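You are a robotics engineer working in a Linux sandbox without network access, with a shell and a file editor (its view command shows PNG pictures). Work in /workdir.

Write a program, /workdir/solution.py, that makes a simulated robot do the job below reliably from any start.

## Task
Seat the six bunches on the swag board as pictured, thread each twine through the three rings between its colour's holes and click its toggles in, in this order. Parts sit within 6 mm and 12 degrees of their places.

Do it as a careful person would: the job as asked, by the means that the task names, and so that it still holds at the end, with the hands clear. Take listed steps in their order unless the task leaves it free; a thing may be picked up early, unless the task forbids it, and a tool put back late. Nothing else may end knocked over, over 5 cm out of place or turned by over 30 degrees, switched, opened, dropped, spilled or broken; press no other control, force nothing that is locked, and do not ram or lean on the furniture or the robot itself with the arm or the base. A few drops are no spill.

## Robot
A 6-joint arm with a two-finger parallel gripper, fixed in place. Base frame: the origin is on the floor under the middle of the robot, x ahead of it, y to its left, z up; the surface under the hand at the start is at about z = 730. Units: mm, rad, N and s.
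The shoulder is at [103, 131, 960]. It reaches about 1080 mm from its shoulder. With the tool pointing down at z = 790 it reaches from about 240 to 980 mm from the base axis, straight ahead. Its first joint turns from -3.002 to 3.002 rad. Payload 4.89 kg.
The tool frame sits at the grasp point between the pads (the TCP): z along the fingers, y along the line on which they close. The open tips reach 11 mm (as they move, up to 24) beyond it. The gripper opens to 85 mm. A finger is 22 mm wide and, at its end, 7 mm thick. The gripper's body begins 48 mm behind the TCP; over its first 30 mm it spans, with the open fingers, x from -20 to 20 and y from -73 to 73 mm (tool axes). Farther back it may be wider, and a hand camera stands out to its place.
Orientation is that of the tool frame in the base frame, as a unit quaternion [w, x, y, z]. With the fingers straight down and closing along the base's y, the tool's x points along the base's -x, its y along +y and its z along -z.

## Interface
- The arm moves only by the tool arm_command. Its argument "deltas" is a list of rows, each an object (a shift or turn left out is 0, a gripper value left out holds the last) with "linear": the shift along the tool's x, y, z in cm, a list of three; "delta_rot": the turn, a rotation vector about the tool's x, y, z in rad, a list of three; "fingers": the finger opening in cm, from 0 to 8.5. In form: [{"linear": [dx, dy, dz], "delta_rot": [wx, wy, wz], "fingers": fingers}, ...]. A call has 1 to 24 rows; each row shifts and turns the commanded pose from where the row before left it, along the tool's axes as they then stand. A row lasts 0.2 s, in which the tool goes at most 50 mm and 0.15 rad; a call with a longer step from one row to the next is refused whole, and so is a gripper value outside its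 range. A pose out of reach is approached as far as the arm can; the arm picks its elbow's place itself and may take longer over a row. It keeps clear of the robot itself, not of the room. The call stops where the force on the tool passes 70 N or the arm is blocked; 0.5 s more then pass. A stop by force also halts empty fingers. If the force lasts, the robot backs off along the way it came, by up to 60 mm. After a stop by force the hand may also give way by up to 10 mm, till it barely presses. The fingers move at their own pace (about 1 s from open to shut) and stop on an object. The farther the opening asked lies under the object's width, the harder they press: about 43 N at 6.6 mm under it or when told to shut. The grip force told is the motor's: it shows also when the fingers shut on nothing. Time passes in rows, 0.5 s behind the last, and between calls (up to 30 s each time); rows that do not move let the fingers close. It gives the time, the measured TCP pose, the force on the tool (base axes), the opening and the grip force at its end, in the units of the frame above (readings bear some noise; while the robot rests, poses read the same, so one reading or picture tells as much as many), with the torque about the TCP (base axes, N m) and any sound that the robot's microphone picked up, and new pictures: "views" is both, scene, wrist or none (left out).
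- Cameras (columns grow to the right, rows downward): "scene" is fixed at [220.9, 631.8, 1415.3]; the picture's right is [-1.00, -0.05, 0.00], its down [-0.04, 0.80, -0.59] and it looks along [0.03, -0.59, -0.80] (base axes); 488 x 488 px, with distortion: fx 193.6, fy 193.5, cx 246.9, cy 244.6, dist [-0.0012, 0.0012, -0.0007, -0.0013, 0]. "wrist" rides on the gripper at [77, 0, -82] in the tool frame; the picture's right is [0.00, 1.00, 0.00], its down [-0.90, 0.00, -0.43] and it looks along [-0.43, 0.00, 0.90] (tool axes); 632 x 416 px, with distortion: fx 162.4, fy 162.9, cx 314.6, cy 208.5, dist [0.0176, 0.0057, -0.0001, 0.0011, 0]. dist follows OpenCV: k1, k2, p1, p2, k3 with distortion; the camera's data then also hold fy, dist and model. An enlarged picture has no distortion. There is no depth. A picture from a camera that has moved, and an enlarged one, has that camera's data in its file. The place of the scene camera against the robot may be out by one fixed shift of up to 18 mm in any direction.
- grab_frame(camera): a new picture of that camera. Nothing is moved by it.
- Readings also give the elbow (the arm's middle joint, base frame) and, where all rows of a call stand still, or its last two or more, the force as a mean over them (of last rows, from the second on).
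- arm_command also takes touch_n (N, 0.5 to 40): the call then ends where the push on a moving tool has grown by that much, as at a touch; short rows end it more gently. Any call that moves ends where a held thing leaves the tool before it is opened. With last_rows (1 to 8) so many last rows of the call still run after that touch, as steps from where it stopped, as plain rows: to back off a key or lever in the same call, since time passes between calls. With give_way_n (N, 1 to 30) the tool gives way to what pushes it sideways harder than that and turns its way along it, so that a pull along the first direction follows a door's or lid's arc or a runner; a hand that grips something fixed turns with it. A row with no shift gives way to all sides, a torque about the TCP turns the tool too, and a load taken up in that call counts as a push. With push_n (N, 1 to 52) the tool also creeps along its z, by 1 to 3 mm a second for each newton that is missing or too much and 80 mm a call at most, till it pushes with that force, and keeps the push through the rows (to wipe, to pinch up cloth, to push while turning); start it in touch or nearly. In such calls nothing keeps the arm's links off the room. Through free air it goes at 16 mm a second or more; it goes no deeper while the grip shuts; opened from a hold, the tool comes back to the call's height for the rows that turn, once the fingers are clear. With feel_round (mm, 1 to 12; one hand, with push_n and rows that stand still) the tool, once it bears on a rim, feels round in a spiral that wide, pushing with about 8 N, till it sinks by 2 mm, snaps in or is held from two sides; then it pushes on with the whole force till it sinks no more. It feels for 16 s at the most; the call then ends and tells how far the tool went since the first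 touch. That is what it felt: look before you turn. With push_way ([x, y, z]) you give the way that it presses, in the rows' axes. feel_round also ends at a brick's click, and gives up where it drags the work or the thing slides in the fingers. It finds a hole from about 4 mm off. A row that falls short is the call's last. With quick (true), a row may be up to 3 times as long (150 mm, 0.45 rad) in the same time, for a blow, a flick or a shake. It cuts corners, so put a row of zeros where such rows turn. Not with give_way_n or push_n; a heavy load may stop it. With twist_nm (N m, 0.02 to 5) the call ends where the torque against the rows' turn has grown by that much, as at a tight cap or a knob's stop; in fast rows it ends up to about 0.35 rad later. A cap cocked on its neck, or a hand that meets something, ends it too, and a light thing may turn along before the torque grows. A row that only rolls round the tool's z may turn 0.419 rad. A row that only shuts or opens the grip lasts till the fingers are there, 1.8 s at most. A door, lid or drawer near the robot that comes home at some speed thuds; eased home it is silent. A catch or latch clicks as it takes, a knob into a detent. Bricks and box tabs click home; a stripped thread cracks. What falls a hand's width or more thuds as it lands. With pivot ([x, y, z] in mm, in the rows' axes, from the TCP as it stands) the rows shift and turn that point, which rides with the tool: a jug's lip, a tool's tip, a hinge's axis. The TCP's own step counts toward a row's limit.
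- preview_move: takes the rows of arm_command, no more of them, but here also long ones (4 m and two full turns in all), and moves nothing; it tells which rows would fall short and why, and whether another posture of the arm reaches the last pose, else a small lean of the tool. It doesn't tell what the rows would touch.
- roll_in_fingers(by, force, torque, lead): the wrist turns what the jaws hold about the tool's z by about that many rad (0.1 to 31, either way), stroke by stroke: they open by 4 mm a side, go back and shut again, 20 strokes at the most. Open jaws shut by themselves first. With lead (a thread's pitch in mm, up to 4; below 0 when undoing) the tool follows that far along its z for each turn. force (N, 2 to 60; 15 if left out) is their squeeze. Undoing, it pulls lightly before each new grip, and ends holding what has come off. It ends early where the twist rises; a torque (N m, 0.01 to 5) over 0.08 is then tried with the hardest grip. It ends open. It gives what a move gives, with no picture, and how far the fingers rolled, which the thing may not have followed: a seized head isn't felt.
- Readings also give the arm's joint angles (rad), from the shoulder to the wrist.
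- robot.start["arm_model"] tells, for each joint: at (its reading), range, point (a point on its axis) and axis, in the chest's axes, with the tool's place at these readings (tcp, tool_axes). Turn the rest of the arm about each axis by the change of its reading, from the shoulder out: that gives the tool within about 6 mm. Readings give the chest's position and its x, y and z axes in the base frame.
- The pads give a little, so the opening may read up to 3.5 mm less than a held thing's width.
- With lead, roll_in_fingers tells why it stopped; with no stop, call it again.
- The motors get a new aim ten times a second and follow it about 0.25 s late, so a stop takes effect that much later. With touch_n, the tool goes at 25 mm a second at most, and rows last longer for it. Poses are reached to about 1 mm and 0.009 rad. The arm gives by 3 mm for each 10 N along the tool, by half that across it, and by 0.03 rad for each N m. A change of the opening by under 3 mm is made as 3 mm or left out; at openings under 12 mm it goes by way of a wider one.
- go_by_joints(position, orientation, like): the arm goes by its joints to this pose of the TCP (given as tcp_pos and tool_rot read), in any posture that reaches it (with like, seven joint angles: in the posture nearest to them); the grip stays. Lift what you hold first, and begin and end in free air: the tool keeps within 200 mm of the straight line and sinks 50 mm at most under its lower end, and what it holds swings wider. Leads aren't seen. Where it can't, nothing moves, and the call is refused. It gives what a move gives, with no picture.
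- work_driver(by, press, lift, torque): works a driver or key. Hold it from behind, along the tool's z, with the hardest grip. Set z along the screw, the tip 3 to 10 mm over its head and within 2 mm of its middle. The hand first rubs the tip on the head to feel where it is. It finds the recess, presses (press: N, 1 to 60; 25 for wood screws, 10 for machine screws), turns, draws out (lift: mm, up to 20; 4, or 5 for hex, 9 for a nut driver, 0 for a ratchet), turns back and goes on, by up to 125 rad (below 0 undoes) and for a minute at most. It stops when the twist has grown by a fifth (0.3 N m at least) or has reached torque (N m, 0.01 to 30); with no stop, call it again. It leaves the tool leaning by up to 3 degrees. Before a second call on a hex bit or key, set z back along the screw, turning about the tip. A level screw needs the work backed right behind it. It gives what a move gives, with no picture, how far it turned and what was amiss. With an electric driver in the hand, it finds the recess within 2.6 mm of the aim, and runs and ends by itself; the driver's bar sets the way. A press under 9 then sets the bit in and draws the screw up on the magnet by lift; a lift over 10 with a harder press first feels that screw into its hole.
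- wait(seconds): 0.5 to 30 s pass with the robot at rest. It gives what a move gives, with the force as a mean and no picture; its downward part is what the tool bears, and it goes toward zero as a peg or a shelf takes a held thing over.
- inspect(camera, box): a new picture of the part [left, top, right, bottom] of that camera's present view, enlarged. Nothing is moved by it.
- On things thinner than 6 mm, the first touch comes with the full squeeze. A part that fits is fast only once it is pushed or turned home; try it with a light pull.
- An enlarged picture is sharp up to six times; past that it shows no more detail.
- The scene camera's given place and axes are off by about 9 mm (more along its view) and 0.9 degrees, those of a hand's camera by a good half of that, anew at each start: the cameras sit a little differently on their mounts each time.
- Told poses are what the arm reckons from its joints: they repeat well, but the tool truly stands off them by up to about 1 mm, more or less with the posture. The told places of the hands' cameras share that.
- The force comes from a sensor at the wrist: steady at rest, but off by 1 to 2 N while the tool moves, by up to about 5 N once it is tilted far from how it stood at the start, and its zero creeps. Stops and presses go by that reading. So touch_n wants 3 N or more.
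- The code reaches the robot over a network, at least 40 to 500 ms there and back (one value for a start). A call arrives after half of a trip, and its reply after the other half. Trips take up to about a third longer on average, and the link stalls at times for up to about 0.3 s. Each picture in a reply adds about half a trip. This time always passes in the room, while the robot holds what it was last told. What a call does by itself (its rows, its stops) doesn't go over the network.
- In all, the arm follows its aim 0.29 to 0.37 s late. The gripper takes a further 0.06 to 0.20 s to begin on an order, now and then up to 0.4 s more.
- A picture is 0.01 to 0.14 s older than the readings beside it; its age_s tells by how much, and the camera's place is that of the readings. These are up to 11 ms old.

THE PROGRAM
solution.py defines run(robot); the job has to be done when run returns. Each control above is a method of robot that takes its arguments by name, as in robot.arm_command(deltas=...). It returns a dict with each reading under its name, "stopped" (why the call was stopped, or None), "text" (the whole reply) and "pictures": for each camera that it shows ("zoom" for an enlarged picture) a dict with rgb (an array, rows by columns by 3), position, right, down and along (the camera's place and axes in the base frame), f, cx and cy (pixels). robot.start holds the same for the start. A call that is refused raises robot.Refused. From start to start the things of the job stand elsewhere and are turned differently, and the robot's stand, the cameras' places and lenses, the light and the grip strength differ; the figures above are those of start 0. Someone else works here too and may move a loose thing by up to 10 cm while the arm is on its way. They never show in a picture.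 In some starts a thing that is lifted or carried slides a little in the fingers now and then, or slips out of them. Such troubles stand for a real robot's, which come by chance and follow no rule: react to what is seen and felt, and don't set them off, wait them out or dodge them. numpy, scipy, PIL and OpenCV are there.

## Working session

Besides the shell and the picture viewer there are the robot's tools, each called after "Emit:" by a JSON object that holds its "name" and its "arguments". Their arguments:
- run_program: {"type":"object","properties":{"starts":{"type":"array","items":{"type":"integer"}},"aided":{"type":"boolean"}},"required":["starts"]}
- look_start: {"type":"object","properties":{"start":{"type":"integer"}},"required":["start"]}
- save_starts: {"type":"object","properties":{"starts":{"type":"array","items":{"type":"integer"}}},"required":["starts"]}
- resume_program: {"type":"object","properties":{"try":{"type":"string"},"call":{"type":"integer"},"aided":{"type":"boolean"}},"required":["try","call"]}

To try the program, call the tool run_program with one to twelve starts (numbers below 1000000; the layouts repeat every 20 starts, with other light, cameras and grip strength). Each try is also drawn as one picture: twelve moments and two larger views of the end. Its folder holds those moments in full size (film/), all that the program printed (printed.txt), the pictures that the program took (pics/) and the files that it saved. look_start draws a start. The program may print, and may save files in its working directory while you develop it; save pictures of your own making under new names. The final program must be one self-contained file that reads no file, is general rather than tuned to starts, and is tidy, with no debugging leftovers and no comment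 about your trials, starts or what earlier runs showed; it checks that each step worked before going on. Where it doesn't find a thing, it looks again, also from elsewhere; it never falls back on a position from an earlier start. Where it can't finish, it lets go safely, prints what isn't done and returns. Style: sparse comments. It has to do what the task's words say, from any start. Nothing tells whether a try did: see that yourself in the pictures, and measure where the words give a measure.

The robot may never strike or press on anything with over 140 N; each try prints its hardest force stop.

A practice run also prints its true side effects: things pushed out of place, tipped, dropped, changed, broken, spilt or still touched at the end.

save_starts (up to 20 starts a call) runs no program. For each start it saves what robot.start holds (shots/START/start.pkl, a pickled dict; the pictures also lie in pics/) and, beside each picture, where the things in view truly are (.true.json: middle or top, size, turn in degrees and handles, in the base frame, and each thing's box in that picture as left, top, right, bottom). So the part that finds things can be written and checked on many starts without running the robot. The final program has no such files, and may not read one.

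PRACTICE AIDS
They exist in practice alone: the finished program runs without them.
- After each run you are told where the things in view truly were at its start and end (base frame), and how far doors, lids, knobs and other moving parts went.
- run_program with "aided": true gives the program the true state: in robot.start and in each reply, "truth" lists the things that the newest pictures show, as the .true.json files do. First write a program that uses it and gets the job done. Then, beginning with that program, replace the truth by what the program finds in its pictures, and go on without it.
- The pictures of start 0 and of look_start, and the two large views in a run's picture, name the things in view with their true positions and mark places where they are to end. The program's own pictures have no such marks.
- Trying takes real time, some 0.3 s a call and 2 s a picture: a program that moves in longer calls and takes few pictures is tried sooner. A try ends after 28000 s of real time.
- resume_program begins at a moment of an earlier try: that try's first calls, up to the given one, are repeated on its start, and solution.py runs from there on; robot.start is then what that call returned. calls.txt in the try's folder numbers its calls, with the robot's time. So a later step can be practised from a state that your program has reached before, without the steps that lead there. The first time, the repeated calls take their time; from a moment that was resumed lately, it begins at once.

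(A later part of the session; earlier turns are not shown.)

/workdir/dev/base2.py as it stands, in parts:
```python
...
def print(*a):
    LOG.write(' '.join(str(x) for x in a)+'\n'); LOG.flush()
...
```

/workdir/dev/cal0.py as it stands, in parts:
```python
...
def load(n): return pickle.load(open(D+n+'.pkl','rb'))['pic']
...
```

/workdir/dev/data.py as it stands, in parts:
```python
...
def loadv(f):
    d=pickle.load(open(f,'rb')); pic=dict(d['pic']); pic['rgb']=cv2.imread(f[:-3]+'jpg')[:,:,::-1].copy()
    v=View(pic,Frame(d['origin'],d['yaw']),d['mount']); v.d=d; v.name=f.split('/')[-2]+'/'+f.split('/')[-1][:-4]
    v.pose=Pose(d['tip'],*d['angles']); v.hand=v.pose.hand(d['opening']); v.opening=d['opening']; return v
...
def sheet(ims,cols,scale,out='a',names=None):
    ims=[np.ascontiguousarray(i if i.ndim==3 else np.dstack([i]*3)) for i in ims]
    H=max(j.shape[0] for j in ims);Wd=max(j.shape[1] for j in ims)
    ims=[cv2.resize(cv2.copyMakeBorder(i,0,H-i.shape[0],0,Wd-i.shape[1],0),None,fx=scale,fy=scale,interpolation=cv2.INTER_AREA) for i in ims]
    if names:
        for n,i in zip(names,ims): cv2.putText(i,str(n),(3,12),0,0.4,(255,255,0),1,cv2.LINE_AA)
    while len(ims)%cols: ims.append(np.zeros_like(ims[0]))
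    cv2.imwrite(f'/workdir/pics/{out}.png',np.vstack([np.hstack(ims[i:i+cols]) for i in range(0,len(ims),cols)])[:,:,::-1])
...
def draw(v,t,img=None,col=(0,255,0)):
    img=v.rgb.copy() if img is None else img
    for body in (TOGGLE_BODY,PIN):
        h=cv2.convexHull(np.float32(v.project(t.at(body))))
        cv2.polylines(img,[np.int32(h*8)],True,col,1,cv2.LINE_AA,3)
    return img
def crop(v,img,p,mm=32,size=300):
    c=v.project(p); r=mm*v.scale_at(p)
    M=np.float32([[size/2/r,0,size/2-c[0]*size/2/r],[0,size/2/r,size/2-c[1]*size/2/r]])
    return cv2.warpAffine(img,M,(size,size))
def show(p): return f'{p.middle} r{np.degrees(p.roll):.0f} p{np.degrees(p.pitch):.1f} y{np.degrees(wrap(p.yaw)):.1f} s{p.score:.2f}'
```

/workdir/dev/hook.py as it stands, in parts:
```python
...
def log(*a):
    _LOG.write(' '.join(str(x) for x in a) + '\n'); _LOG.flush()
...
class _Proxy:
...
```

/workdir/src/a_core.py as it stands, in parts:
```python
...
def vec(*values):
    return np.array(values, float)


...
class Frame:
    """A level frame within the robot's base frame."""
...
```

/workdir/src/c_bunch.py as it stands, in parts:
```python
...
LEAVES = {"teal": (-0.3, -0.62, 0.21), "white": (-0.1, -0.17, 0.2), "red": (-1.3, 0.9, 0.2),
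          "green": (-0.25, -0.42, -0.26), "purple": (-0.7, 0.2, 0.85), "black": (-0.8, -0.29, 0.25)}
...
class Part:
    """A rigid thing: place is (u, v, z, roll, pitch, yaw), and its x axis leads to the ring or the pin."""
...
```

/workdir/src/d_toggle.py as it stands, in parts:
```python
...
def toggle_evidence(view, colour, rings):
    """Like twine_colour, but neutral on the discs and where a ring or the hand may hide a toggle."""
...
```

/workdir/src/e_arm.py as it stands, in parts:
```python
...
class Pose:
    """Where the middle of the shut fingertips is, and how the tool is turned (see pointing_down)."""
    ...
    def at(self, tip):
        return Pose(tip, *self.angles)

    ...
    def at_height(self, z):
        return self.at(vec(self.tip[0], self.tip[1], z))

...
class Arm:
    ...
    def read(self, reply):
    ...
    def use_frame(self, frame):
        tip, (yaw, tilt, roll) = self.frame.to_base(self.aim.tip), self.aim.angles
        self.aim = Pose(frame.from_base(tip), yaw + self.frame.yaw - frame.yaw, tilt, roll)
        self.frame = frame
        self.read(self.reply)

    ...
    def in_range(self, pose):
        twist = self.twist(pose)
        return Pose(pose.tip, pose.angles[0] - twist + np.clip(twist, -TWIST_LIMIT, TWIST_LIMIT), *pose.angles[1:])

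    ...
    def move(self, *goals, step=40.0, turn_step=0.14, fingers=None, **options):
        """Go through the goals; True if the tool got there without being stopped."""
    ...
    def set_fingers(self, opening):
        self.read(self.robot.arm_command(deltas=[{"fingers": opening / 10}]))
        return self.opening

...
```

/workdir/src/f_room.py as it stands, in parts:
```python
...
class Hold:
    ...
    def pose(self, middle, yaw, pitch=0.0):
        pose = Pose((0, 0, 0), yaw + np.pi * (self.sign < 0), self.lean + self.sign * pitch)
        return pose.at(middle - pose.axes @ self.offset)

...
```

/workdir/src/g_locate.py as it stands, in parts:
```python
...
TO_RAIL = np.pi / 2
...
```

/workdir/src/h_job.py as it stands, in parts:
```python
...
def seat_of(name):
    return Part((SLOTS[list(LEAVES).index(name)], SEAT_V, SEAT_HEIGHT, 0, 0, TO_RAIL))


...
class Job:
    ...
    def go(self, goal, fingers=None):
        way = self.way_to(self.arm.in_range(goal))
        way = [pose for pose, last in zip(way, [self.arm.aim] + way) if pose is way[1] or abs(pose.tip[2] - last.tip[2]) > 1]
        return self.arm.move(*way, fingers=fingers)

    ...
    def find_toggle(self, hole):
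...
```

```bash
cd /workdir && cat dev/hook.py dev/hook2.py dev/full.py dev/lg dev/mk dev/sh.py dev/data.py; ls runs/016_start0 runs/016_start0/film
```

```text
# ======== development hooks ========
import pickle, time, os, sys, traceback
np.set_printoptions(suppress=True, precision=1, linewidth=200)
_LOG = open('log.txt', 'w')
def log(*a):
    _LOG.write(' '.join(str(x) for x in a) + '\n'); _LOG.flush()
class _Dev: arm=None; truth=[]; n=0; calls=0
def _who():
    return '/'.join(f.name for f in traceback.extract_stack()[:-2] if f.name not in ('<module>','run','_run','<listcomp>','<lambda>') and f.filename==_who.__code__.co_filename)[-60:]
def things(word=''):
    a=_Dev.arm
    return [(t['name'].replace('ringed ','').replace(' bunch',''), a.frame.from_base(t['centre']), None if 'yaw' not in t else round(float(np.degrees(wrap(np.radians(t['yaw'])-a.frame.yaw)))), t.get('tilt')) for t in _Dev.truth if word in t['name']]
class _Proxy:
    def __init__(s, r): s._r=r; s.start=dict(r.start); s.Refused=r.Refused; s._fix()
    def _fix(s):
        if 'wrist' not in (s.start.get('pictures') or {}):
            s.start.update({k:v for k,v in s._r.wait(seconds=0.5).items() if k!='arm_model'}); s.start['pictures']=s._r.grab_frame(camera='wrist')['pictures']
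    def __getattr__(s, k):
        def f(**kw):
            rep=getattr(s._r,k)(**kw); _Dev.calls+=1
            if rep.get('truth') is not None and rep.get('pictures'): _Dev.truth=rep['truth']
            extra=[l for l in rep['text'].split('\n') if 'sound' in l or 'heard' in l]
            if extra: log('   SOUND',extra)
            return rep
        return f
def show(p): return f'{p.middle} r{np.degrees(p.roll):.0f} p{np.degrees(p.pitch):.1f} y{np.degrees(wrap(p.yaw)):.1f} s{p.score:.2f}'
def _wrap():
    init,move,look,setf=Arm.__init__,Arm.move,Arm.look,Arm.set_fingers
    def _init(s,r): _Dev.arm=s; init(s,r)
    def _move(s,*g,**k):
        ok=move(s,*g,**k); e=s.pose.tip-g[-1].tip
        log(f'#{_Dev.calls} move',g[-1].tip,np.round(np.degrees(g[-1].angles)),'err',e,'F',s.force,'o',s.opening,'' if ok else 'STOP '+str(s.reply['stopped'])[:70],s.reply['t'])
        return ok
    def _setf(s,o):
        r=setf(s,o); log(f'#{_Dev.calls} fingers',o,r,s.reply['grasp_force'],'F',s.force); return r
    def _look(s,*a,**k):
        v=look(s,*a,**k); _Dev.n+=1; v.n=_Dev.n
        pic={a:b for a,b in v.picture.items() if a!='rgb'}
        cv2.imwrite(f'v{v.n:03d}.jpg',v.rgb[:,:,::-1],[cv2.IMWRITE_JPEG_QUALITY,97,cv2.IMWRITE_JPEG_SAMPLING_FACTOR,cv2.IMWRITE_JPEG_SAMPLING_FACTOR_444])
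        pickle.dump(dict(pic=pic,origin=s.frame.origin,yaw=s.frame.yaw,mount=s.mount,tip=s.pose.tip,angles=s.pose.angles,opening=s.opening,truth=things(),who=_who(),tag=getattr(_Dev,'tag','')),open(f'v{v.n:03d}.pkl','wb'))
        log(f'#{_Dev.calls} look v{v.n:03d}',_who()); return v
    Arm.__init__,Arm.move,Arm.look,Arm.set_fingers=_init,_move,_look,_setf
_wrap()

def _fmt(r):
    if isinstance(r,Part): return show(r)
    if isinstance(r,Hold): return f'Hold({r.offset},{np.degrees(r.lean):.0f})'
    if isinstance(r,Pose): return f'Pose({r.tip},{np.degrees(r.angles)})'
    if isinstance(r,(float,np.floating)): return f'{r:.2f}'
    if isinstance(r,(list,tuple)): return '['+', '.join(map(_fmt,r[:4]))+']'
    if callable(r) or isinstance(r,View): return '_'
    return str(r)
def _truth_near(r):
    if not isinstance(r,Part) or not _Dev.truth: return ''
    t=min([t for t in things() if 'twine' not in t[0] and 'board' not in t[0]],key=lambda t:min(np.linalg.norm(t[1]-r.at((4.5,0,0))),np.linalg.norm(t[1]-r.at((-51.8,0,0)))+(999 if 'toggle' in t[0] else 0)),default=None)
    if t is None: return ''
    return f" | {t[0]} err {(r.at((4.5,0,0)) if 'toggle' in t[0] else r.at((-51.8,0,0)))-t[1]} {t[2]} {t[3]}"
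def _trace(cls,names):
    for n in names:
        def mk(n,f):
            def g(s,*a,**k):
                if n in _ENTER: log(f'>> #{_Dev.calls} {n}',*[_fmt(x) for x in a])
                r=f(s,*a,**k)
                if n not in _ENTER or r is not None: log(f'<< #{_Dev.calls} {n} =',_fmt(r)+_truth_near(r))
                return r
            return g
        setattr(cls,n,mk(n,getattr(cls,n)))
_ENTER={'seat','place_bunch','survey','find_bunch','fetch','feed','draw','lay','plug','insert','press_home','thread','nudge','check'}
_trace(Job,[n for n in sorted(_ENTER|{'measure_bunch','measure_toggle','take','lift_in_hole','twine_runs_through'}) if hasattr(Job,n)])
_take=Job.take
def _take2(s,part,grip,opening,widths,still):
    def st(v):
        r=still(v)
        if not r: log('NOT THERE')
        return r
    return _take(s,part,grip,opening,widths,st)
Job.take=_take2
_can=Arm.can
def _can2(s,*g):
    r=_can(s,*g)
    if not r: log('CANNOT',_fmt(g[-1]))
    return r
Arm.can=_can2
def _save(job,name):
    pickle.dump(dict(origin=job.arm.frame.origin,yaw=job.arm.frame.yaw,mount=job.arm.mount,bunches={k:v.place for k,v in job.bunches.items()},toggles={k:v.place for k,v in job.toggles.items()}),open(name,'wb'))
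def run(robot):
    job=Job(_Proxy(robot)); t0=time.process_time()
    try:
        job.work(); log('DONE')
    except Failed as e:
        log('FAILED',e); print('FAILED',e)
    except Exception:
        log('CRASH',traceback.format_exc()); print('CRASH')
    a=job.arm
    log('FRAME',a.frame.origin.round(2).tolist(),np.degrees(a.frame.yaw),a.mount.round(4).tolist(),'cpu',time.process_time()-t0)
    a.move(a.aim.at_height(max(a.aim.tip[2],120)))
    for s in (-1,1):
        job.go(Pose((200*s,20,150),TO_RAIL)); a.look(vec((410*s,-100,0),(0,170,0)),20)
    log('END',things())
#!/bin/bash
# lg run [pattern]
grep -E "${2:-^[^#]|STOP}" /workdir/runs/$1/log.txt | sed -e "s/array//g; s/'blue toggle', //; s/'red toggle', //; s/  */ /g; s/stopped in row/row/; s/the force on the tool changed by as much as was aske/touch/" | cut -c1-${3:-190}
#!/bin/bash
cd /workdir; cat src/[a-h]_*.py dev/hook.py dev/hook2.py dev/${1:-full}.py > solution.py; python3 -m pyflakes solution.py 2>/dev/null | head; python3 -c "import ast;ast.parse(open('solution.py').read())"
import sys,cv2,numpy as np
# usage: sh.py run cols scale n n n
run=sys.argv[1]; cols=int(sys.argv[2]); scale=float(sys.argv[3])
ims=[]
for n in sys.argv[4:]:
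    r=run
    if ':' in n: r,n=n.split(':')
    i=cv2.imread(f'/workdir/runs/{r}/v{int(n):03d}.jpg'); ims.append((n,i))
H=max(j.shape[0] for _,j in ims);Wd=max(j.shape[1] for _,j in ims)
out=[]
for n,i in ims:
    i=cv2.resize(cv2.copyMakeBorder(i,0,H-i.shape[0],0,Wd-i.shape[1],0),None,fx=scale,fy=scale,interpolation=cv2.INTER_AREA)
    cv2.putText(i,n,(3,14),0,0.5,(0,255,255),1,cv2.LINE_AA); out.append(i)
while len(out)%cols: out.append(np.zeros_like(out[0]))
cv2.imwrite('/workdir/pics/a.png',np.vstack([np.hstack(out[i:i+cols]) for i in range(0,len(out),cols)]))
import glob,pickle,os,time,sys
for f in sorted(glob.glob('/workdir/src/[a-h]_*.py')): exec(compile(open(f).read(),f,'exec'))
np.set_printoptions(suppress=True,precision=1,linewidth=200)
def loadv(f):
    d=pickle.load(open(f,'rb')); pic=dict(d['pic']); pic['rgb']=cv2.imread(f[:-3]+'jpg')[:,:,::-1].copy()
    v=View(pic,Frame(d['origin'],d['yaw']),d['mount']); v.d=d; v.name=f.split('/')[-2]+'/'+f.split('/')[-1][:-4]
    v.pose=Pose(d['tip'],*d['angles']); v.hand=v.pose.hand(d['opening']); v.opening=d['opening']; return v
def select(pat,test):
    return [f for f in sorted(glob.glob('/workdir/runs/'+pat+'/v*.pkl')) if test(pickle.load(open(f,'rb')))]
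def sheet(ims,cols,scale,out='a',names=None):
    ims=[np.ascontiguousarray(i if i.ndim==3 else np.dstack([i]*3)) for i in ims]
    H=max(j.shape[0] for j in ims);Wd=max(j.shape[1] for j in ims)
    ims=[cv2.resize(cv2.copyMakeBorder(i,0,H-i.shape[0],0,Wd-i.shape[1],0),None,fx=scale,fy=scale,interpolation=cv2.INTER_AREA) for i in ims]
    if names:
        for n,i in zip(names,ims): cv2.putText(i,str(n),(3,12),0,0.4,(255,255,0),1,cv2.LINE_AA)
    while len(ims)%cols: ims.append(np.zeros_like(ims[0]))
    cv2.imwrite(f'/workdir/pics/{out}.png',np.vstack([np.hstack(ims[i:i+cols]) for i in range(0,len(ims),cols)])[:,:,::-1])
PIN=prism((FACE,3),(PIN_END,3))
def draw(v,t,img=None,col=(0,255,0)):
    img=v.rgb.copy() if img is None else img
    for body in (TOGGLE_BODY,PIN):
        h=cv2.convexHull(np.float32(v.project(t.at(body))))
        cv2.polylines(img,[np.int32(h*8)],True,col,1,cv2.LINE_AA,3)
    return img
def crop(v,img,p,mm=32,size=300):
    c=v.project(p); r=mm*v.scale_at(p)
    M=np.float32([[size/2/r,0,size/2-c[0]*size/2/r],[0,size/2/r,size/2-c[1]*size/2/r]])
    return cv2.warpAffine(img,M,(size,size))
def show(p): return f'{p.middle} r{np.degrees(p.roll):.0f} p{np.degrees(p.pitch):.1f} y{np.degrees(wrap(p.yaw)):.1f} s{p.score:.2f}'
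runs/016_start0:
calls.txt
film
film.png
log.txt
pics
printed.txt
solution.py
v001.jpg
v001.pkl
v002.jpg
v002.pkl
v003.jpg
v003.pkl
v004.jpg
v004.pkl
v005.jpg
v005.pkl
v006.jpg
v006.pkl
v007.jpg
v007.pkl
v008.jpg
v008.pkl
v009.jpg
v009.pkl
v010.jpg
v010.pkl
v011.jpg
v011.pkl
v012.jpg
v012.pkl
v013.jpg
v013.pkl
v014.jpg
v014.pkl
v015.jpg
v015.pkl
v016.jpg
v016.pkl
v017.jpg
v017.pkl
v018.jpg
v018.pkl
v019.jpg
v019.pkl
v020.jpg
v020.pkl
v021.jpg
v021.pkl
v022.jpg
v022.pkl
v023.jpg
v023.pkl
v024.jpg
v024.pkl
v025.jpg
v025.pkl
v026.jpg
v026.pkl
v027.jpg
v027.pkl
v028.jpg
v028.pkl
v029.jpg
v029.pkl
v030.jpg
v030.pkl
v031.jpg
v031.pkl
v032.jpg
v032.pkl
v033.jpg
v033.pkl
v034.jpg
v034.pkl
v035.jpg
v035.pkl
v036.jpg
v036.pkl
v037.jpg
v037.pkl
v038.jpg
v038.pkl
v039.jpg
v039.pkl
v040.jpg
v040.pkl
v041.jpg
v041.pkl
v042.jpg
v042.pkl
v043.jpg
v043.pkl
v044.jpg
v044.pkl
v045.jpg
v045.pkl
v046.jpg
v046.pkl
v047.jpg
v047.pkl
v048.jpg
v048.pkl
v049.jpg
v049.pkl
v050.jpg
v050.pkl
v051.jpg
v051.pkl
v052.jpg
v052.pkl
v053.jpg
v053.pkl
v054.jpg
v054.pkl
v055.jpg
v055.pkl
v056.jpg
v056.pkl
v057.jpg
v057.pkl
v058.jpg
v058.pkl
v059.jpg
v059.pkl
v060.jpg
v060.pkl
v061.jpg
v061.pkl
v062.jpg
v062.pkl
v063.jpg
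v063.pkl
v064.jpg
v064.pkl
v065.jpg
v065.pkl
v066.jpg
v066.pkl
v067.jpg
v067.pkl
v068.jpg
v068.pkl
v069.jpg
v069.pkl
v070.jpg
v070.pkl
v071.jpg
v071.pkl
v072.jpg
v072.pkl
v073.jpg
v073.pkl
v074.jpg
v074.pkl
v075.jpg
v075.pkl

runs/016_start0/film:
00_0s.png
01_30s.png
02_49s.png
03_72s.png
04_95s.png
05_121s.png
06_144s.png
07_180s.png
08_226s.png
09_291s.png
10_343s.png
11_426s.png
```

```bash
cd /workdir && dev/lg 016_start0 '.' | sed -n '/>> #236 feed/,$p' | cut -c1-170; echo; dev/lg 016_start1 '.' | sed -n '/thread red/,$p' | cut -c1-170; echo;  dev/lg 016_start18 '.' | tail -45 | cut -c1-170
```

```text
>> #236 feed 2 [ 343.5 -134.3 8.1] r22 p-0.1 y-89.6 s0.96 [275.1 127.9 17.9] r0 p-0.8 y89.9 s0.81
#238 move [ 343.5 -121.8 48. ] [270. 0. 0.] err [-0.3 0.6 -0.6] F [-0.1 -0.1 -0.8] o 20.9 394.6
#239 look v071 work/g/thread/g/feed/take_toggle/_take2/g/take
#240 move [ 343.5 -121.8 3.5] [270. 0. 0.] err [ 0.4 -0.1 0.4] F [-0.2 -0.5 -0.4] o 20.9 397.7
#241 fingers 0 14.9 42.6 F [-0.2 -0.2 0. ]
<< #241 take = Hold([12.3 0. -2.5],0)
#242 move [ 343.7 -121.8 27. ] [-90. -0. -0.] err [-0. 0. 0.1] F [ 0.1 -0.1 -1.3] o 14.9 400.8
#243 move [323.4 127.6 17.7] [180. 0. 0.] err [-0.2 0.4 -0.1] F [-0.2 0.1 -0.3] o 14.9 405.5
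#244 move [290. 127.6 17.7] [180. 0. 0.] err [ 0.3 0. -0.4] F [-0. 0.1 -0.1] o 14.9 408.1
#245 fingers 19.4 19.2 0.1 F [ 0.3 0. -0.3]
#246 move [290.3 127.6 50. ] [180. 0. 0.] err [-0. 0.5 -0.2] F [-0.4 0.1 -0.4] o 19.2 411.0
<< #246 feed = True
#247 move [336. 175.5 72.8] [180. 0. 0.] err [-0.5 0.7 -0.2] F [-0.1 -0.3 -0.6] o 26.4 412.7
#248 look v072 work/g/thread/find_toggle/g/measure_toggle/look_at
#249 move [322.8 81.8 72.8] [180. 0. 0.] err [-0.1 -0.8 -0. ] F [-0.4 0.4 -0.3] o 26.4 414.8
#250 look v073 work/g/thread/find_toggle/g/measure_toggle/look_at
<< #250 measure_toggle = [271. 126.9 11.7] r6 p-21.4 y176.7 s0.97 | blue toggle err [0.2 0.2 0.5] -97 69
>> #250 draw 2 [271. 126.9 11.7] r6 p-21.4 y176.7 s0.97 [275.1 127.9 17.9] r0 p-0.8 y89.9 s0.81
FAILED a blue toggle is caught in a ring
FRAME [507.86, -261.2, 741.46] 44.941157411221226 [-1.0803, 0.0526, 1.9675, -0.0073, 0.0086, 0.0066] cpu 20.584594016
#251 move [322.8 81.4 120. ] [180. -0. 0.] err [-0.3 0.2 0.1] F [-0.2 -0.5 -0.3] o 26.4 418.0
#252 move [-200. 20. 150.] [90. 0. 0.] err [-0.4 -0.2 -0.6] F [-0.3 0.4 -0.7] o 26.4 422.0
#253 look v074 
#254 move [200. 20. 150.] [90. 0. 0.] err [ 1.1 -0.5 -0.3] F [-1.1 0.5 -0.3] o 26.4 425.7
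#255 look v075 
END [('willow', ([-274.2, 74.7, 17.5]), -1, 0), ('bud', ([-185.1, 74.8, 17.5]), -1, 0), ('berry', ([-93.9, 74.2, 17.5]), 0, 0), ('fern', ([95.6, 74.4, 17.5]), 0, 0), ('he

>> #161 thread red
#162 move [-391.5 -75.8 66. ] [-90. 0. 0.] err [-0.3 1.3 -0.1] F [ 0.3 -0.4 0. ] o 26.0 238.8
#163 look v055 work/g/thread/find_toggle/g/measure_toggle/look_at
#164 move [-295.4 -76.5 66. ] [-90. 0. 0.] err [ 0.7 -0. -0.1] F [-0.3 -0. -0.1] o 26.0 240.5
#165 look v056 work/g/thread/find_toggle/g/measure_toggle/look_at
<< #165 measure_toggle = [-343.7 -133.9 6.6] r1 p0.9 y-90.2 s0.97 | red toggle err [0.5 0.1 1.2] 0 90
>> #165 feed 1 [-343.7 -133.9 6.6] r1 p0.9 y-90.2 s0.97 [-274.8 127.6 17.7] r1 p-0.4 y90.0 s0.78
#167 move [-343.6 -121.4 48. ] [270. 0. 0.] err [0.1 0.3 0.5] F [ 0.1 -0.4 0.1] o 20.8 242.8
#168 look v057 work/g/thread/g/feed/take_toggle/_take2/g/take
#169 move [-343.6 -121.4 3.5] [270. 0. 0.] err [ 0. 0.2 -0.1] F [ 0.1 -0.4 0.1] o 20.8 245.5
#170 fingers 0 14.8 29.0 F [ 0.1 -0.2 0.1]
<< #170 take = Hold([12.7 0. -3.1],0)
#171 move [-343.6 -121.3 27. ] [-90. 0. 0.] err [ 0. -0.1 -0. ] F [ 0. -0.4 -0.5] o 14.8 248.4
#172 move [-323.5 127.3 17.2] [0. 0. 0.] err [ 0.6 0.3 -0. ] F [ 0. -0.3 0.1] o 14.8 252.9
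#173 move [-289.7 127.3 17.2] [0. 0. 0.] err [-0.5 0.2 -0.2] F [-0.2 -0.1 0. ] o 14.8 255.5
#174 fingers 19.3 19.6 0.0 F [ 0. -0.1 0.1]
#175 move [-290. 127.3 50. ] [-0. 0. 0.] err [-0. 0. 0.3] F [ 0.3 0. -0.1] o 19.6 258.9
<< #175 feed = True
#176 move [-335.6 79.6 72.9] [-0. 0. 0.] err [ 0.3 -0.1 -0.2] F [ 0.2 -0.2 -0.7] o 25.6 260.4
#177 look v058 work/g/thread/find_toggle/g/measure_toggle/look_at
#178 move [-323.1 172.1 72.9] [-0. 0. 0.] err [0.2 0.1 0.1] F [ 0.1 -0.3 -0.2] o 25.6 262.1
#179 look v059 work/g/thread/find_toggle/g/measure_toggle/look_at
<< #179 measure_toggle = [-271.9 126.1 11.4] r-6 p-22.6 y9.5 s0.96 | red toggle err [ 0.1 -0.6 0.2] 105 68
>> #179 draw 1 [-271.9 126.1 11.4] r-6 p-22.6 y9.5 s0.96 [-274.8 127.6 17.7] r1 p-0.4 y90.0 s0.78
FAILED a red toggle is caught in a ring
FRAME [580.46, -402.71, 741.53] 44.989147234681965 [0.481, -2.3592, 2.9795, 0.0119, -0.0023, 0.0053] cpu 15.249839606
#180 move [-323. 172.1 120. ] [-0. 0. -0.] err [-0.5 0.6 -0.3] F [-0.3 0.1 -0.5] o 25.6 265.0
#181 move [-200. 20. 150.] [90. 0. 0.] err [ 0.7 0.6 -0.3] F [ 0. -0.1 0. ] o 25.6 268.3
#182 look v060 
#183 move [200. 20. 150.] [90. 0. 0.] err [ 1.1 1.9 -1. ] F [-0.1 -0.4 -0.5] o 25.6 271.4
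#184 look v061 
END [('willow', ([-274.9, 75. , 17.5]), 0, 0), ('bud', ([-185.1, 75.7, 17.5]), 0, 0), ('berry', ([-94.6, 75.8, 17.5]), 0, 0), ('fern', ([94.9, 75.8, 17.5]), 0, 0), ('heat

#68 move [-262.5 -43. 19.5] [90. 0. 0.] err [ 0.2 -0.3 -0.1] F [-0.8 0.1 0.7] o 26.0 112.3
#69 fingers 0 4.8 34.8 F [-0.1 -0.1 0.7]
<< #69 take = Hold([ 0.3 -0. 2.1],-1)
#70 move [-262.4 -43.1 65.9] [90. 0. 0.] err [0.2 0.2 0.4] F [-0.5 -0.1 -0.6] o 4.8 115.8
#71 move [-95. 127.8 65.9] [90. -1. 0.] err [-0.8 0.6 0.5] F [-0.6 -0.2 -0.1] o 4.8 118.4
#72 move [-95. 127.8 37.9] [90. -1. 0.] err [-0.3 0.1 -0.1] F [-0.7 -0.1 0.3] o 4.8 119.8
#73 move [-95.2 127.8 17.9] [90. -1. 0.] err [-0. 0. 1.5] F [-0.6 -0. 0.6] o 4.8 STOP row 5: touch 122.0
#74 fingers 20 20.0 0.0 F [-0.7 -0.1 0.5]
#75 move [-95.1 128.2 50. ] [90. -1. 0.] err [ 0. -0.1 -0. ] F [-0.7 0.1 -0.1] o 20.0 125.0
#76 move [-25.2 52.2 70.1] [90. 0. 0.] err [ 0.4 -0.1 0.2] F [-1. 0.4 0.3] o 26.0 126.9
#77 look v027 work/seat_all/g/seat/g/measure_bunch/look_at
#78 move [-165.2 52.2 70.1] [90. 0. 0.] err [-0.3 0. -0.5] F [-0.4 -0.1 0.4] o 26.0 129.0
#79 look v028 work/seat_all/g/seat/g/measure_bunch/look_at
<< #79 measure_bunch = [-95.7 127.9 17.7] r1 p0.0 y90.1 s0.76 | berry err [-0.2 2.4 -0.2] 0 0
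>> #79 seat green
>> #79 find_bunch green
#80 move [ 243. -175.1 104.8] [90. 0. 0.] err [ 0.3 1.5 -0.7] F [-1.1 0.2 0.1] o 26.0 133.5
#81 look v029 work/seat_all/g/seat/g/find_bunch/bunch_at/look_at
>> #81 survey -0.00
#82 move [-210. -100. 200.] [90. 0. 0.] err [-0.9 -0.6 0.5] F [-0.5 0.2 0.4] o 26.0 137.6
#83 look v030 work/seat_all/g/seat/g/find_bunch/g/survey
#84 move [ 210. -100. 200.] [90. 0. 0.] err [-0.1 0.2 -0.6] F [-1.1 0.3 0.2] o 26.0 141.1
#85 look v031 work/seat_all/g/seat/g/find_bunch/g/survey
#86 move [ 243. -173.1 104.8] [90. 0. 0.] err [-0.4 0.5 -0.1] F [-0.8 0.4 0.6] o 26.0 143.4
#87 look v032 work/seat_all/g/seat/g/find_bunch/bunch_at/look_at
>> #87 survey -40.00
#88 move [-170. -140. 200.] [90. 0. 0.] err [ 0. -0.1 1.8] F [-0.4 0.2 0.2] o 26.0 147.3
#89 look v033 work/seat_all/g/seat/g/find_bunch/g/survey
#90 move [ 170. -140. 200.] [90. 0. 0.] err [0.2 0.3 0.3] F [-1.3 -0. 0.1] o 26.0 150.5
#91 look v034 work/seat_all/g/seat/g/find_bunch/g/survey
#92 move [ 243. -175.1 104.8] [90. 0. 0.] err [ 0.8 -0.1 -0.3] F [-1. -0. 0.2] o 26.0 152.9
#93 look v035 work/seat_all/g/seat/g/find_bunch/bunch_at/look_at
>> #93 survey -80.00
#94 move [-130. -180. 200.] [90. 0. 0.] err [-0.2 -1.2 -1. ] F [-0.6 0.2 0.4] o 26.0 156.7
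#95 look v036 work/seat_all/g/seat/g/find_bunch/g/survey
#96 move [ 130. -180. 200.] [90. 0. 0.] err [0.9 0.4 0.5] F [-1.3 -0. 0.3] o 26.0 159.6
#97 look v037 work/seat_all/g/seat/g/find_bunch/g/survey
FAILED the green bunch was not found
FRAME [507.55, -331.64, 741.12] 44.98232167572333 [-4.3694, 3.7574, -15.5197, 0.0067, -0.0102, 0.0007] cpu 8.83524113
#98 move [ 130.4 -179.8 200.2] [90. -0. -0.] err [0.2 0.1 0.2] F [-1.3 0.1 0.3] o 26.0 161.1
#99 move [-200. 20. 150.] [90. 0. 0.] err [-1. -0.2 0.1] F [-0.6 -0.6 0. ] o 26.0 164.2
#100 look v038 
#101 move [200. 20. 150.] [90. 0. 0.] err [-0.3 0.6 -0.2] F [-1.7 -0. 0.3] o 26.0 167.7
#102 look v039 
END [('willow', ([-275. , 73.6, 17.9]), 0, 0), ('bud', ([-185.2, 74.3, 17.9]), 0, 0), ('berry', ([-95.4, 73.6, 17.9]), 0, 0), ('fern', ([ 282.2, -163.8, 17.9]), -179, 0),
```

View /workdir/start0/pics/000_scene.png

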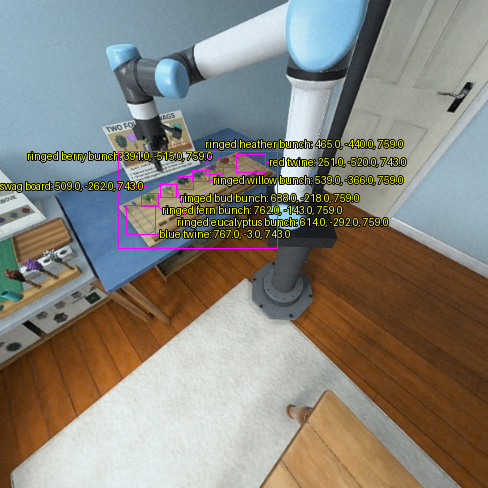

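```bash
cd /workdir && python3 dev/sh.py 016_start18 3 0.7 29 31 37 016_start0:72 016_start0:73 016_start1:58
```

```text
(no output)
```

View /workdir/pics/a.png

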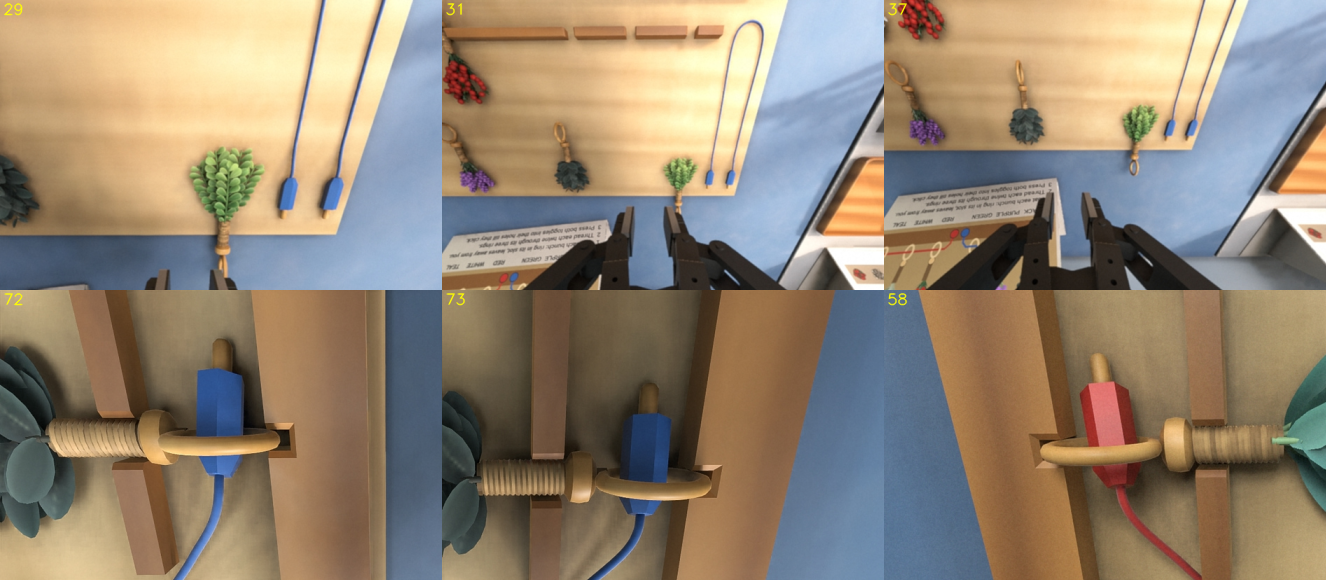

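```bash
cd /workdir && dev/lg 016_start3 '.' | sed -n '/lay 1 .*-5[01]/,/thread blue/p' | cut -c1-150; dev/lg 016_start3 '.' | sed -n '/plug 0/,/CRASH/p' | cut -c1-150; grep -o "END.*" runs/016_start3/log.txt | sed 's/array//g' | cut -c300-900; python3 - <<'E'
import json,glob,numpy as np
for s in range(20):
    f=glob.glob(f'/workdir/shots/{s}/pics/*scene*.true.json') or glob.glob(f'/workdir/shots/{s}/*scene*.true.json')
    d=json.load(open(f[0])); d=d if isinstance(d,list) else d.get('things',d)
    b=[t for t in d if 'board' in t['name']][0]
    y=np.radians(b['yaw']);R=np.array([[np.cos(y),np.sin(y)],[-np.sin(y),np.cos(y)]])
    print(s,b['yaw'],[(tuple(np.round(R@(np.array(t['centre'][:2])-b['centre'][:2])).astype(int).tolist()),round(t['yaw']-b['yaw'])) for t in d if 'ringed' in t['name']])
E
```

```text
>> #231 lay 1 Hold([-26.8 0. 6. ],-24) [-51.6 156.5 16. ] 0.97
#232 move [-36.2 179. 29. ] [ 56. -20. 0.] err [ 0.6 -17.7 1. ] F [-0.2 -0.8 0.5] o 6.0 STOP None 339.4
#233 fingers 12 12.0 0.1 F [-0. -0.8 0.4]
#234 move [-27.2 161.5 58.9] [ 44. -12. 11.] err [0.1 0.9 0.1] F [-0.3 -0.2 -0.4] o 12.0 342.3
#235 move [-64.1 67.7 82.6] [44. 0. 0.] err [-0.7 -0.6 0.2] F [0. 0.4 0.4] o 26.0 344.0
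#236 look v070 work/g/thread/find_toggle/g/measure_toggle/look_at
#237 move [-119.5 120.7 82.6] [44. 0. 0.] err [0.5 0.3 0.2] F [ 0.1 -0.2 -0.1] o 26.0 345.5
#238 look v071 work/g/thread/find_toggle/g/measure_toggle/look_at
<< #238 measure_toggle = [-49.3 126.5 7.2] r-12 p1.0 y14.3 s0.83 | red toggle err [-0.5 -1.3 1.6] 105 90
>> #238 thread blue
>> #355 plug 0
#357 move [-434.9 -76.2 66. ] [-90. 0. 0.] err [ 0.1 0.5 -1.3] F [ 0.5 -0.4 0.2] o 26.0 517.4
#358 look v099 work/g/plug/find_toggle/g/measure_toggle/look_at
#359 move [-338.6 -76.7 66. ] [-90. 0. 0.] err [ 0.3 -0.4 -0.8] F [-0.7 0.3 0.4] o 26.0 519.0
#360 look v100 work/g/plug/find_toggle/g/measure_toggle/look_at
<< #360 measure_toggle = [-386.7 -134.1 6.2] r1 p0.5 y-90.2 s0.97 | red toggle err [-0.2 0.4 0.6] 0 90
#362 move [-386.7 -137.9 48. ] [270. 52. 0.] err [-0.9 -0.6 0. ] F [-1.1 0.2 0.3] o 20.7 522.2
#363 look v101 work/g/plug/take_toggle/_take2/g/take
#364 move [-386.7 -137.9 10.2] [270. 52. 0.] err [-0.4 -0. -0.5] F [-0.8 -0.1 -0.4] o 20.7 524.7
#365 fingers 0 14.7 32.0 F [-1. 0.4 0.3]
<< #365 take = Hold([-4.7 0. -0.6],52)
#366 move [-386.9 -137.9 31.9] [-90. 52. -0.] err [ 0.8 0.3 -0.9] F [-0.8 0.4 -0.3] o 14.7 527.6
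>> #366 insert 0 Hold([-4.7 0. -0.6],52)
#369 move [-345. 161.3 41.6] [ 90. -38. 0.] err [ 0.3 -0.1 0.5] F [-0.9 0. 0.4] o 14.7 536.7
#370 move [-344.8 161.3 11.9] [ 90. -38. 0.] err [ 0.2 0.2 19.4] F [-0.6 0. 0.4] o 14.7 STOP row 11: the force on the tool changed by as much as was a
 SOUND ['heard: snap']
#371 move [-344.6 161.4 9.3] [ 90. -38. 0.] err [ 0. 0. 13.7] F [ 0.1 -0.4 1.2] o 14.7 STOP row 12: the force on the tool changed by as much as was as
<< #371 insert = True
#372 fingers 22 21.6 0.1 F [-0.4 -0.3 0.2]
#373 move [-344.6 182.7 50. ] [ 90. -38. -0.] err [-0.3 -0.3 -0.3] F [-0.9 -0.2 -0.6] o 21.6 545.2
#374 move [-230. 97.8 66. ] [90. 0. 0.] err [-0.5 -0.6 -0.4] F [-0.2 0.1 0.1] o 25.5 547.4
#375 look v102 work/g/plug/g/lift_in_hole/look_at
#376 move [-460. 97.8 66. ] [90. 0. 0.] err [ 0.5 0.3 -0.9] F [ 0.5 -0.3 0.3] o 25.5 549.6
#377 look v103 work/g/plug/g/lift_in_hole/look_at
CRASH Traceback (most recent call last):
  9.7]), None, None), ('red toggle', ([-344.4,  159. ,   25.7]), 180, 2), ('red toggle', ([-49.4, 128.9,   5.7]), 99, 90), ('blue twine', ([272.5,  64.8,   4.7]), None, None), ('blue toggle', ([ 386.5, -134.3,    5.7]), 6, 90), ('blue toggle', ([ 59.6, 151.9,  21.7]), 80, 90), ('swag board', ([ 0.5, -0.1,  1.7]), 0, 0)]
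0 45.0 [((-52, -95), 0), ((158, -95), 0), ((-262, -95), 0), ((263, -95), 0), ((-157, -95), 0), ((53, -95), 0)]Traceback (most recent call last):
  File "<stdin>", line 5, in <module>
IndexError: list index out of range
```

```bash
cd /workdir && cat > dev/res.py <<'E'
def resumed(robot, origin, yaw, mount):
    job=Job(_Proxy(robot)); a=job.arm
    a.use_frame(Frame(origin,np.radians(yaw))); a.mount=vec(*mount)
    job.bunches={n:seat_of(n) for n in LEAVES}; job.seated=set(LEAVES)
    return job
S3=([494.87,-25.53,741.3],90.0185,[2.9661,0.0979,-3.1292,0.0052,0.0059,0.0101])
def guarded(f):
    def run(robot):
        try: f(robot); log('DONE')
        except Failed as e: log('FAILED',e); print('FAILED',e)
        except Exception: log('CRASH',traceback.format_exc()); print('CRASH')
    return run
E
cat > dev/e10.py <<'E'
@guarded
def run(robot):
    job=resumed(robot,*S3); a=job.arm
    job.toggles={1:Part((-49.3,126.5,7.2,0,0,0.25)),0:Part((-386,-134,6.5,0,0,-TO_RAIL))}
    def drag(t,shift,dyaw=0,push=3,x=2):
        log('>> drag',show(t),shift,dyaw,push)
        top=t.at((x,0,0)); p=a.in_range(Pose((top[0],min(top[1],133.5),24),0))
        job.go(p,fingers=0); a.set_fingers(0)
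        a.move(p.at_height(9),step=2,touch_n=3)
        log('  touch',a.pose.tip,a.force)
        g=Pose(a.aim.tip+vec(*shift,0),a.aim.angles[0]+dyaw)
        a.move(g,step=1.5,turn_step=0.05,push_n=push); log('  end',a.pose.tip,a.force); a.aim=a.pose
        a.move(a.aim.at_height(40),step=8)
        return job.find_toggle(1)
    t=job.find_toggle(1)
    t=drag(t,(0,120.7-t.middle[1]),-t.yaw)
    t=drag(t,(15,0))
    t=drag(t,(0,133.5-t.middle[1]),-t.yaw)
    t=drag(t,(0,120.7-t.middle[1]),-t.yaw,5)
    t=drag(t,(-15,0),0,5)
E
sed -i 's#dev/hook2.py dev/#dev/hook2.py dev/res.py dev/#' dev/mk; dev/mk e10
```

```text
(no output)
```

Emit:
{"name": "resume_program", "arguments": {"try": "016_start3", "call": 238, "aided": true}}

```text
start 3: the program ran to its end; ended at 415 s after 51 calls; force stops 0; side effects: none; picture: runs/017_start3/film.png
truly, at the start (base frame, mm): ringed willow bunch middle [590.0, -78.0, 759.0], turned 90.0 degrees; ringed bud bunch middle [590.0, 132.0, 759.0], turned 90.0 degrees; ringed berry bunch middle [590.0, -288.0, 759.0], turned 90.0 degrees; ringed fern bunch middle [590.0, 238.0, 759.0], turned 90.0 degrees; ringed heather bunch middle [590.0, -182.0, 759.0], turned 90.0 degrees; ringed eucalyptus bunch middle [590.0, 28.0, 759.0], turned 90.0 degrees; red twine middle [495.0, -390.0, 743.0]; red toggle middle [633.0, -412.0, 747.0], turned 90.0 degrees; red toggle middle [633.0, -368.0, 747.0], turned 90.0 degrees; blue twine middle [495.0, 340.0, 743.0]; blue toggle middle [633.0, 362.0, 747.0], turned 90.0 degrees; blue toggle middle [633.0, 318.0, 747.0], turned 90.0 degrees; swag board middle [495.0, -25.0, 743.0], turned 90.0 degrees
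truly, at the end (base frame, mm): ringed willow bunch middle [419.0, -301.0, 759.0], turned 90.0 degrees; ringed bud bunch middle [421.0, -210.0, 759.0], turned 91.0 degrees; ringed berry bunch middle [420.0, -121.0, 759.0], turned 89.0 degrees; ringed fern bunch middle [419.0, 70.0, 759.0], turned 90.0 degrees; red twine middle [437.0, -291.0, 746.0]; red toggle middle [633.0, -412.0, 747.0], turned 90.0 degrees; red toggle middle [367.0, -69.0, 747.0], turned -174.0 degrees; blue twine middle [495.0, 340.0, 743.0]; blue toggle middle [634.0, 362.0, 747.0], turned 90.0 degrees; blue toggle middle [634.0, 318.0, 747.0], turned 90.0 degrees; swag board middle [495.0, -25.0, 743.0], turned 90.0 degrees
```

```bash
cd /workdir && dev/lg 017_start3 '^[^#]|move.*(STOP|\[[^]]* 1[0-9]\.[0-9]\] \[)'
```

```text
<< #4 measure_toggle = [-49.4 126.5 7.9] r-17 p0.4 y14.2 s0.86 | red toggle err [-0.6 -1.2 2.2] 105 90
>> drag [-49.4 126.5 7.9] r-17 p0.4 y14.2 s0.86 (0, np.float64(-5.846632952522967)) -0.24817478865825793 3
#7 move [-47.5 127. 9. ] [0. 0. 0.] err [-0.6 0.3 3.5] F [-0.2 -0.2 0.5] o 0.0 STOP row 8: touch 355.8
 touch [-48. 127.4 12.5] [-0.2 -0.2 0.5]
#8 move [-48. 121.5 12.5] [-14. 0. 0.] err [-0.6 0.2 -0. ] F [-1.2 0.3 2.7] o 0.0 357.7
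 end [-48.6 121.7 12.5] [-1.2 0.3 2.7]
<< #13 measure_toggle = [-49.2 126.3 7.9] r-13 p-0.3 y13.5 s0.84 | red toggle err [-0.4 -1.5 2.1] 103 90
>> drag [-49.2 126.3 7.9] r-13 p-0.3 y13.5 s0.84 (15, 0) 0 3
#16 move [-47.2 126.8 9. ] [0. 0. 0.] err [ 0.2 -0.1 3.5] F [-0.2 -0.3 0.8] o 0.0 STOP row 8: touch 368.7
 touch [-47. 126.7 12.5] [-0.2 -0.3 0.8]
#17 move [-32. 126.7 12.5] [-0. 0. 0.] err [-0.4 -0.4 -0.2] F [-1.6 0.1 3.3] o 0.0 371.7
 end [-32.5 126.3 12.3] [-1.6 0.1 3.3]
<< #22 measure_toggle = [-49.1 126.2 8. ] r-17 p-0.1 y13.2 s0.85 | red toggle err [-0.2 -1.7 2.3] 103 90
>> drag [-49.1 126.2 8. ] r-17 p-0.1 y13.2 s0.85 (0, np.float64(7.294340045596542)) -0.22973862196674877 3
#25 move [-47.1 126.7 9. ] [0. 0. 0.] err [0.3 0.7 3.5] F [-0.2 -0.4 1.6] o 0.0 STOP row 8: touch 382.2
 touch [-46.8 127.4 12.5] [-0.2 -0.4 1.6]
#26 move [-46.8 134.7 12.5] [-13. 0. 0.] err [-0.1 -0.8 0.2] F [-0.3 -2. 4. ] o 0.0 384.0
 end [-46.9 133.9 12.7] [-0.3 -2. 4. ]
<< #31 measure_toggle = [-49.6 126.8 7.6] r-14 p-0.7 y11.2 s0.85 | red toggle err [-0.8 -1.2 1.8] 101 90
>> drag [-49.6 126.8 7.6] r-14 p-0.7 y11.2 s0.85 (0, np.float64(-6.089122295032581)) -0.19576187414671561 5
#34 move [-47.7 127.2 9. ] [0. 0. 0.] err [-0.1 0.2 3.4] F [ 0.1 -0.4 1.3] o 0.0 STOP row 8: touch 394.8
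 touch [-47.7 127.4 12.4] [ 0.1 -0.4 1.3]
#35 move [-47.7 121.3 12.4] [-11. 0. 0.] err [-0.1 0.3 0.5] F [0.5 2.5 7. ] o 0.0 396.5
 end [-47.9 121.6 12.9] [0.5 2.5 7. ]
<< #40 measure_toggle = [-49. 126. 7.7] r-14 p-0.1 y5.9 s0.83 | red toggle err [-1.1 -1.4 2. ] 96 90
>> drag [-49. 126. 7.7] r-14 p-0.1 y5.9 s0.83 (-15, 0) 0 5
#43 move [-47. 126.2 9. ] [0. 0. 0.] err [-0.2 -0.2 3.5] F [0.1 0.1 1.1] o 0.0 STOP row 8: touch 407.1
 touch [-47.2 126. 12.5] [0.1 0.1 1.1]
#44 move [-62.2 126. 12.5] [0. 0. 0.] err [ 0.2 0. -0.1] F [ 3.7 -0.1 8.1] o 0.0 410.0
 end [-62. 126.1 12.4] [ 3.7 -0.1 8.1]
<< #49 measure_toggle = [-49. 125.9 7.7] r-13 p0.9 y6.1 s0.85 | red toggle err [-1.1 -1.5 2. ] 96 90
DONE
```

```bash
cd /workdir && cat > dev/t_x.py <<'E'
exec(open('/workdir/dev/data.py').read())
vs=[loadv(f'/workdir/runs/017_start3/v{n:03d}.pkl') for n in (11,12)]
t=Part((-49,125.9,7.7,np.radians(-13),0,np.radians(6.1)))
tr=Part((-47.9,127.4,6.5,0,0,np.radians(6.1)))
rings=[seat_of(n) for n in LEAVES]
ims=[]
for v in vs:
    ims.append(crop(v,draw(v,tr),t.middle,30,400))
    e=toggle_evidence(v,'red',rings); ims.append(crop(v,draw(v,tr,np.dstack([np.uint8(127+127*e)]*3)),t.middle,30,400))
sheet(ims,4,0.9)
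E
python3 dev/t_x.py
```

```text
(no output)
```

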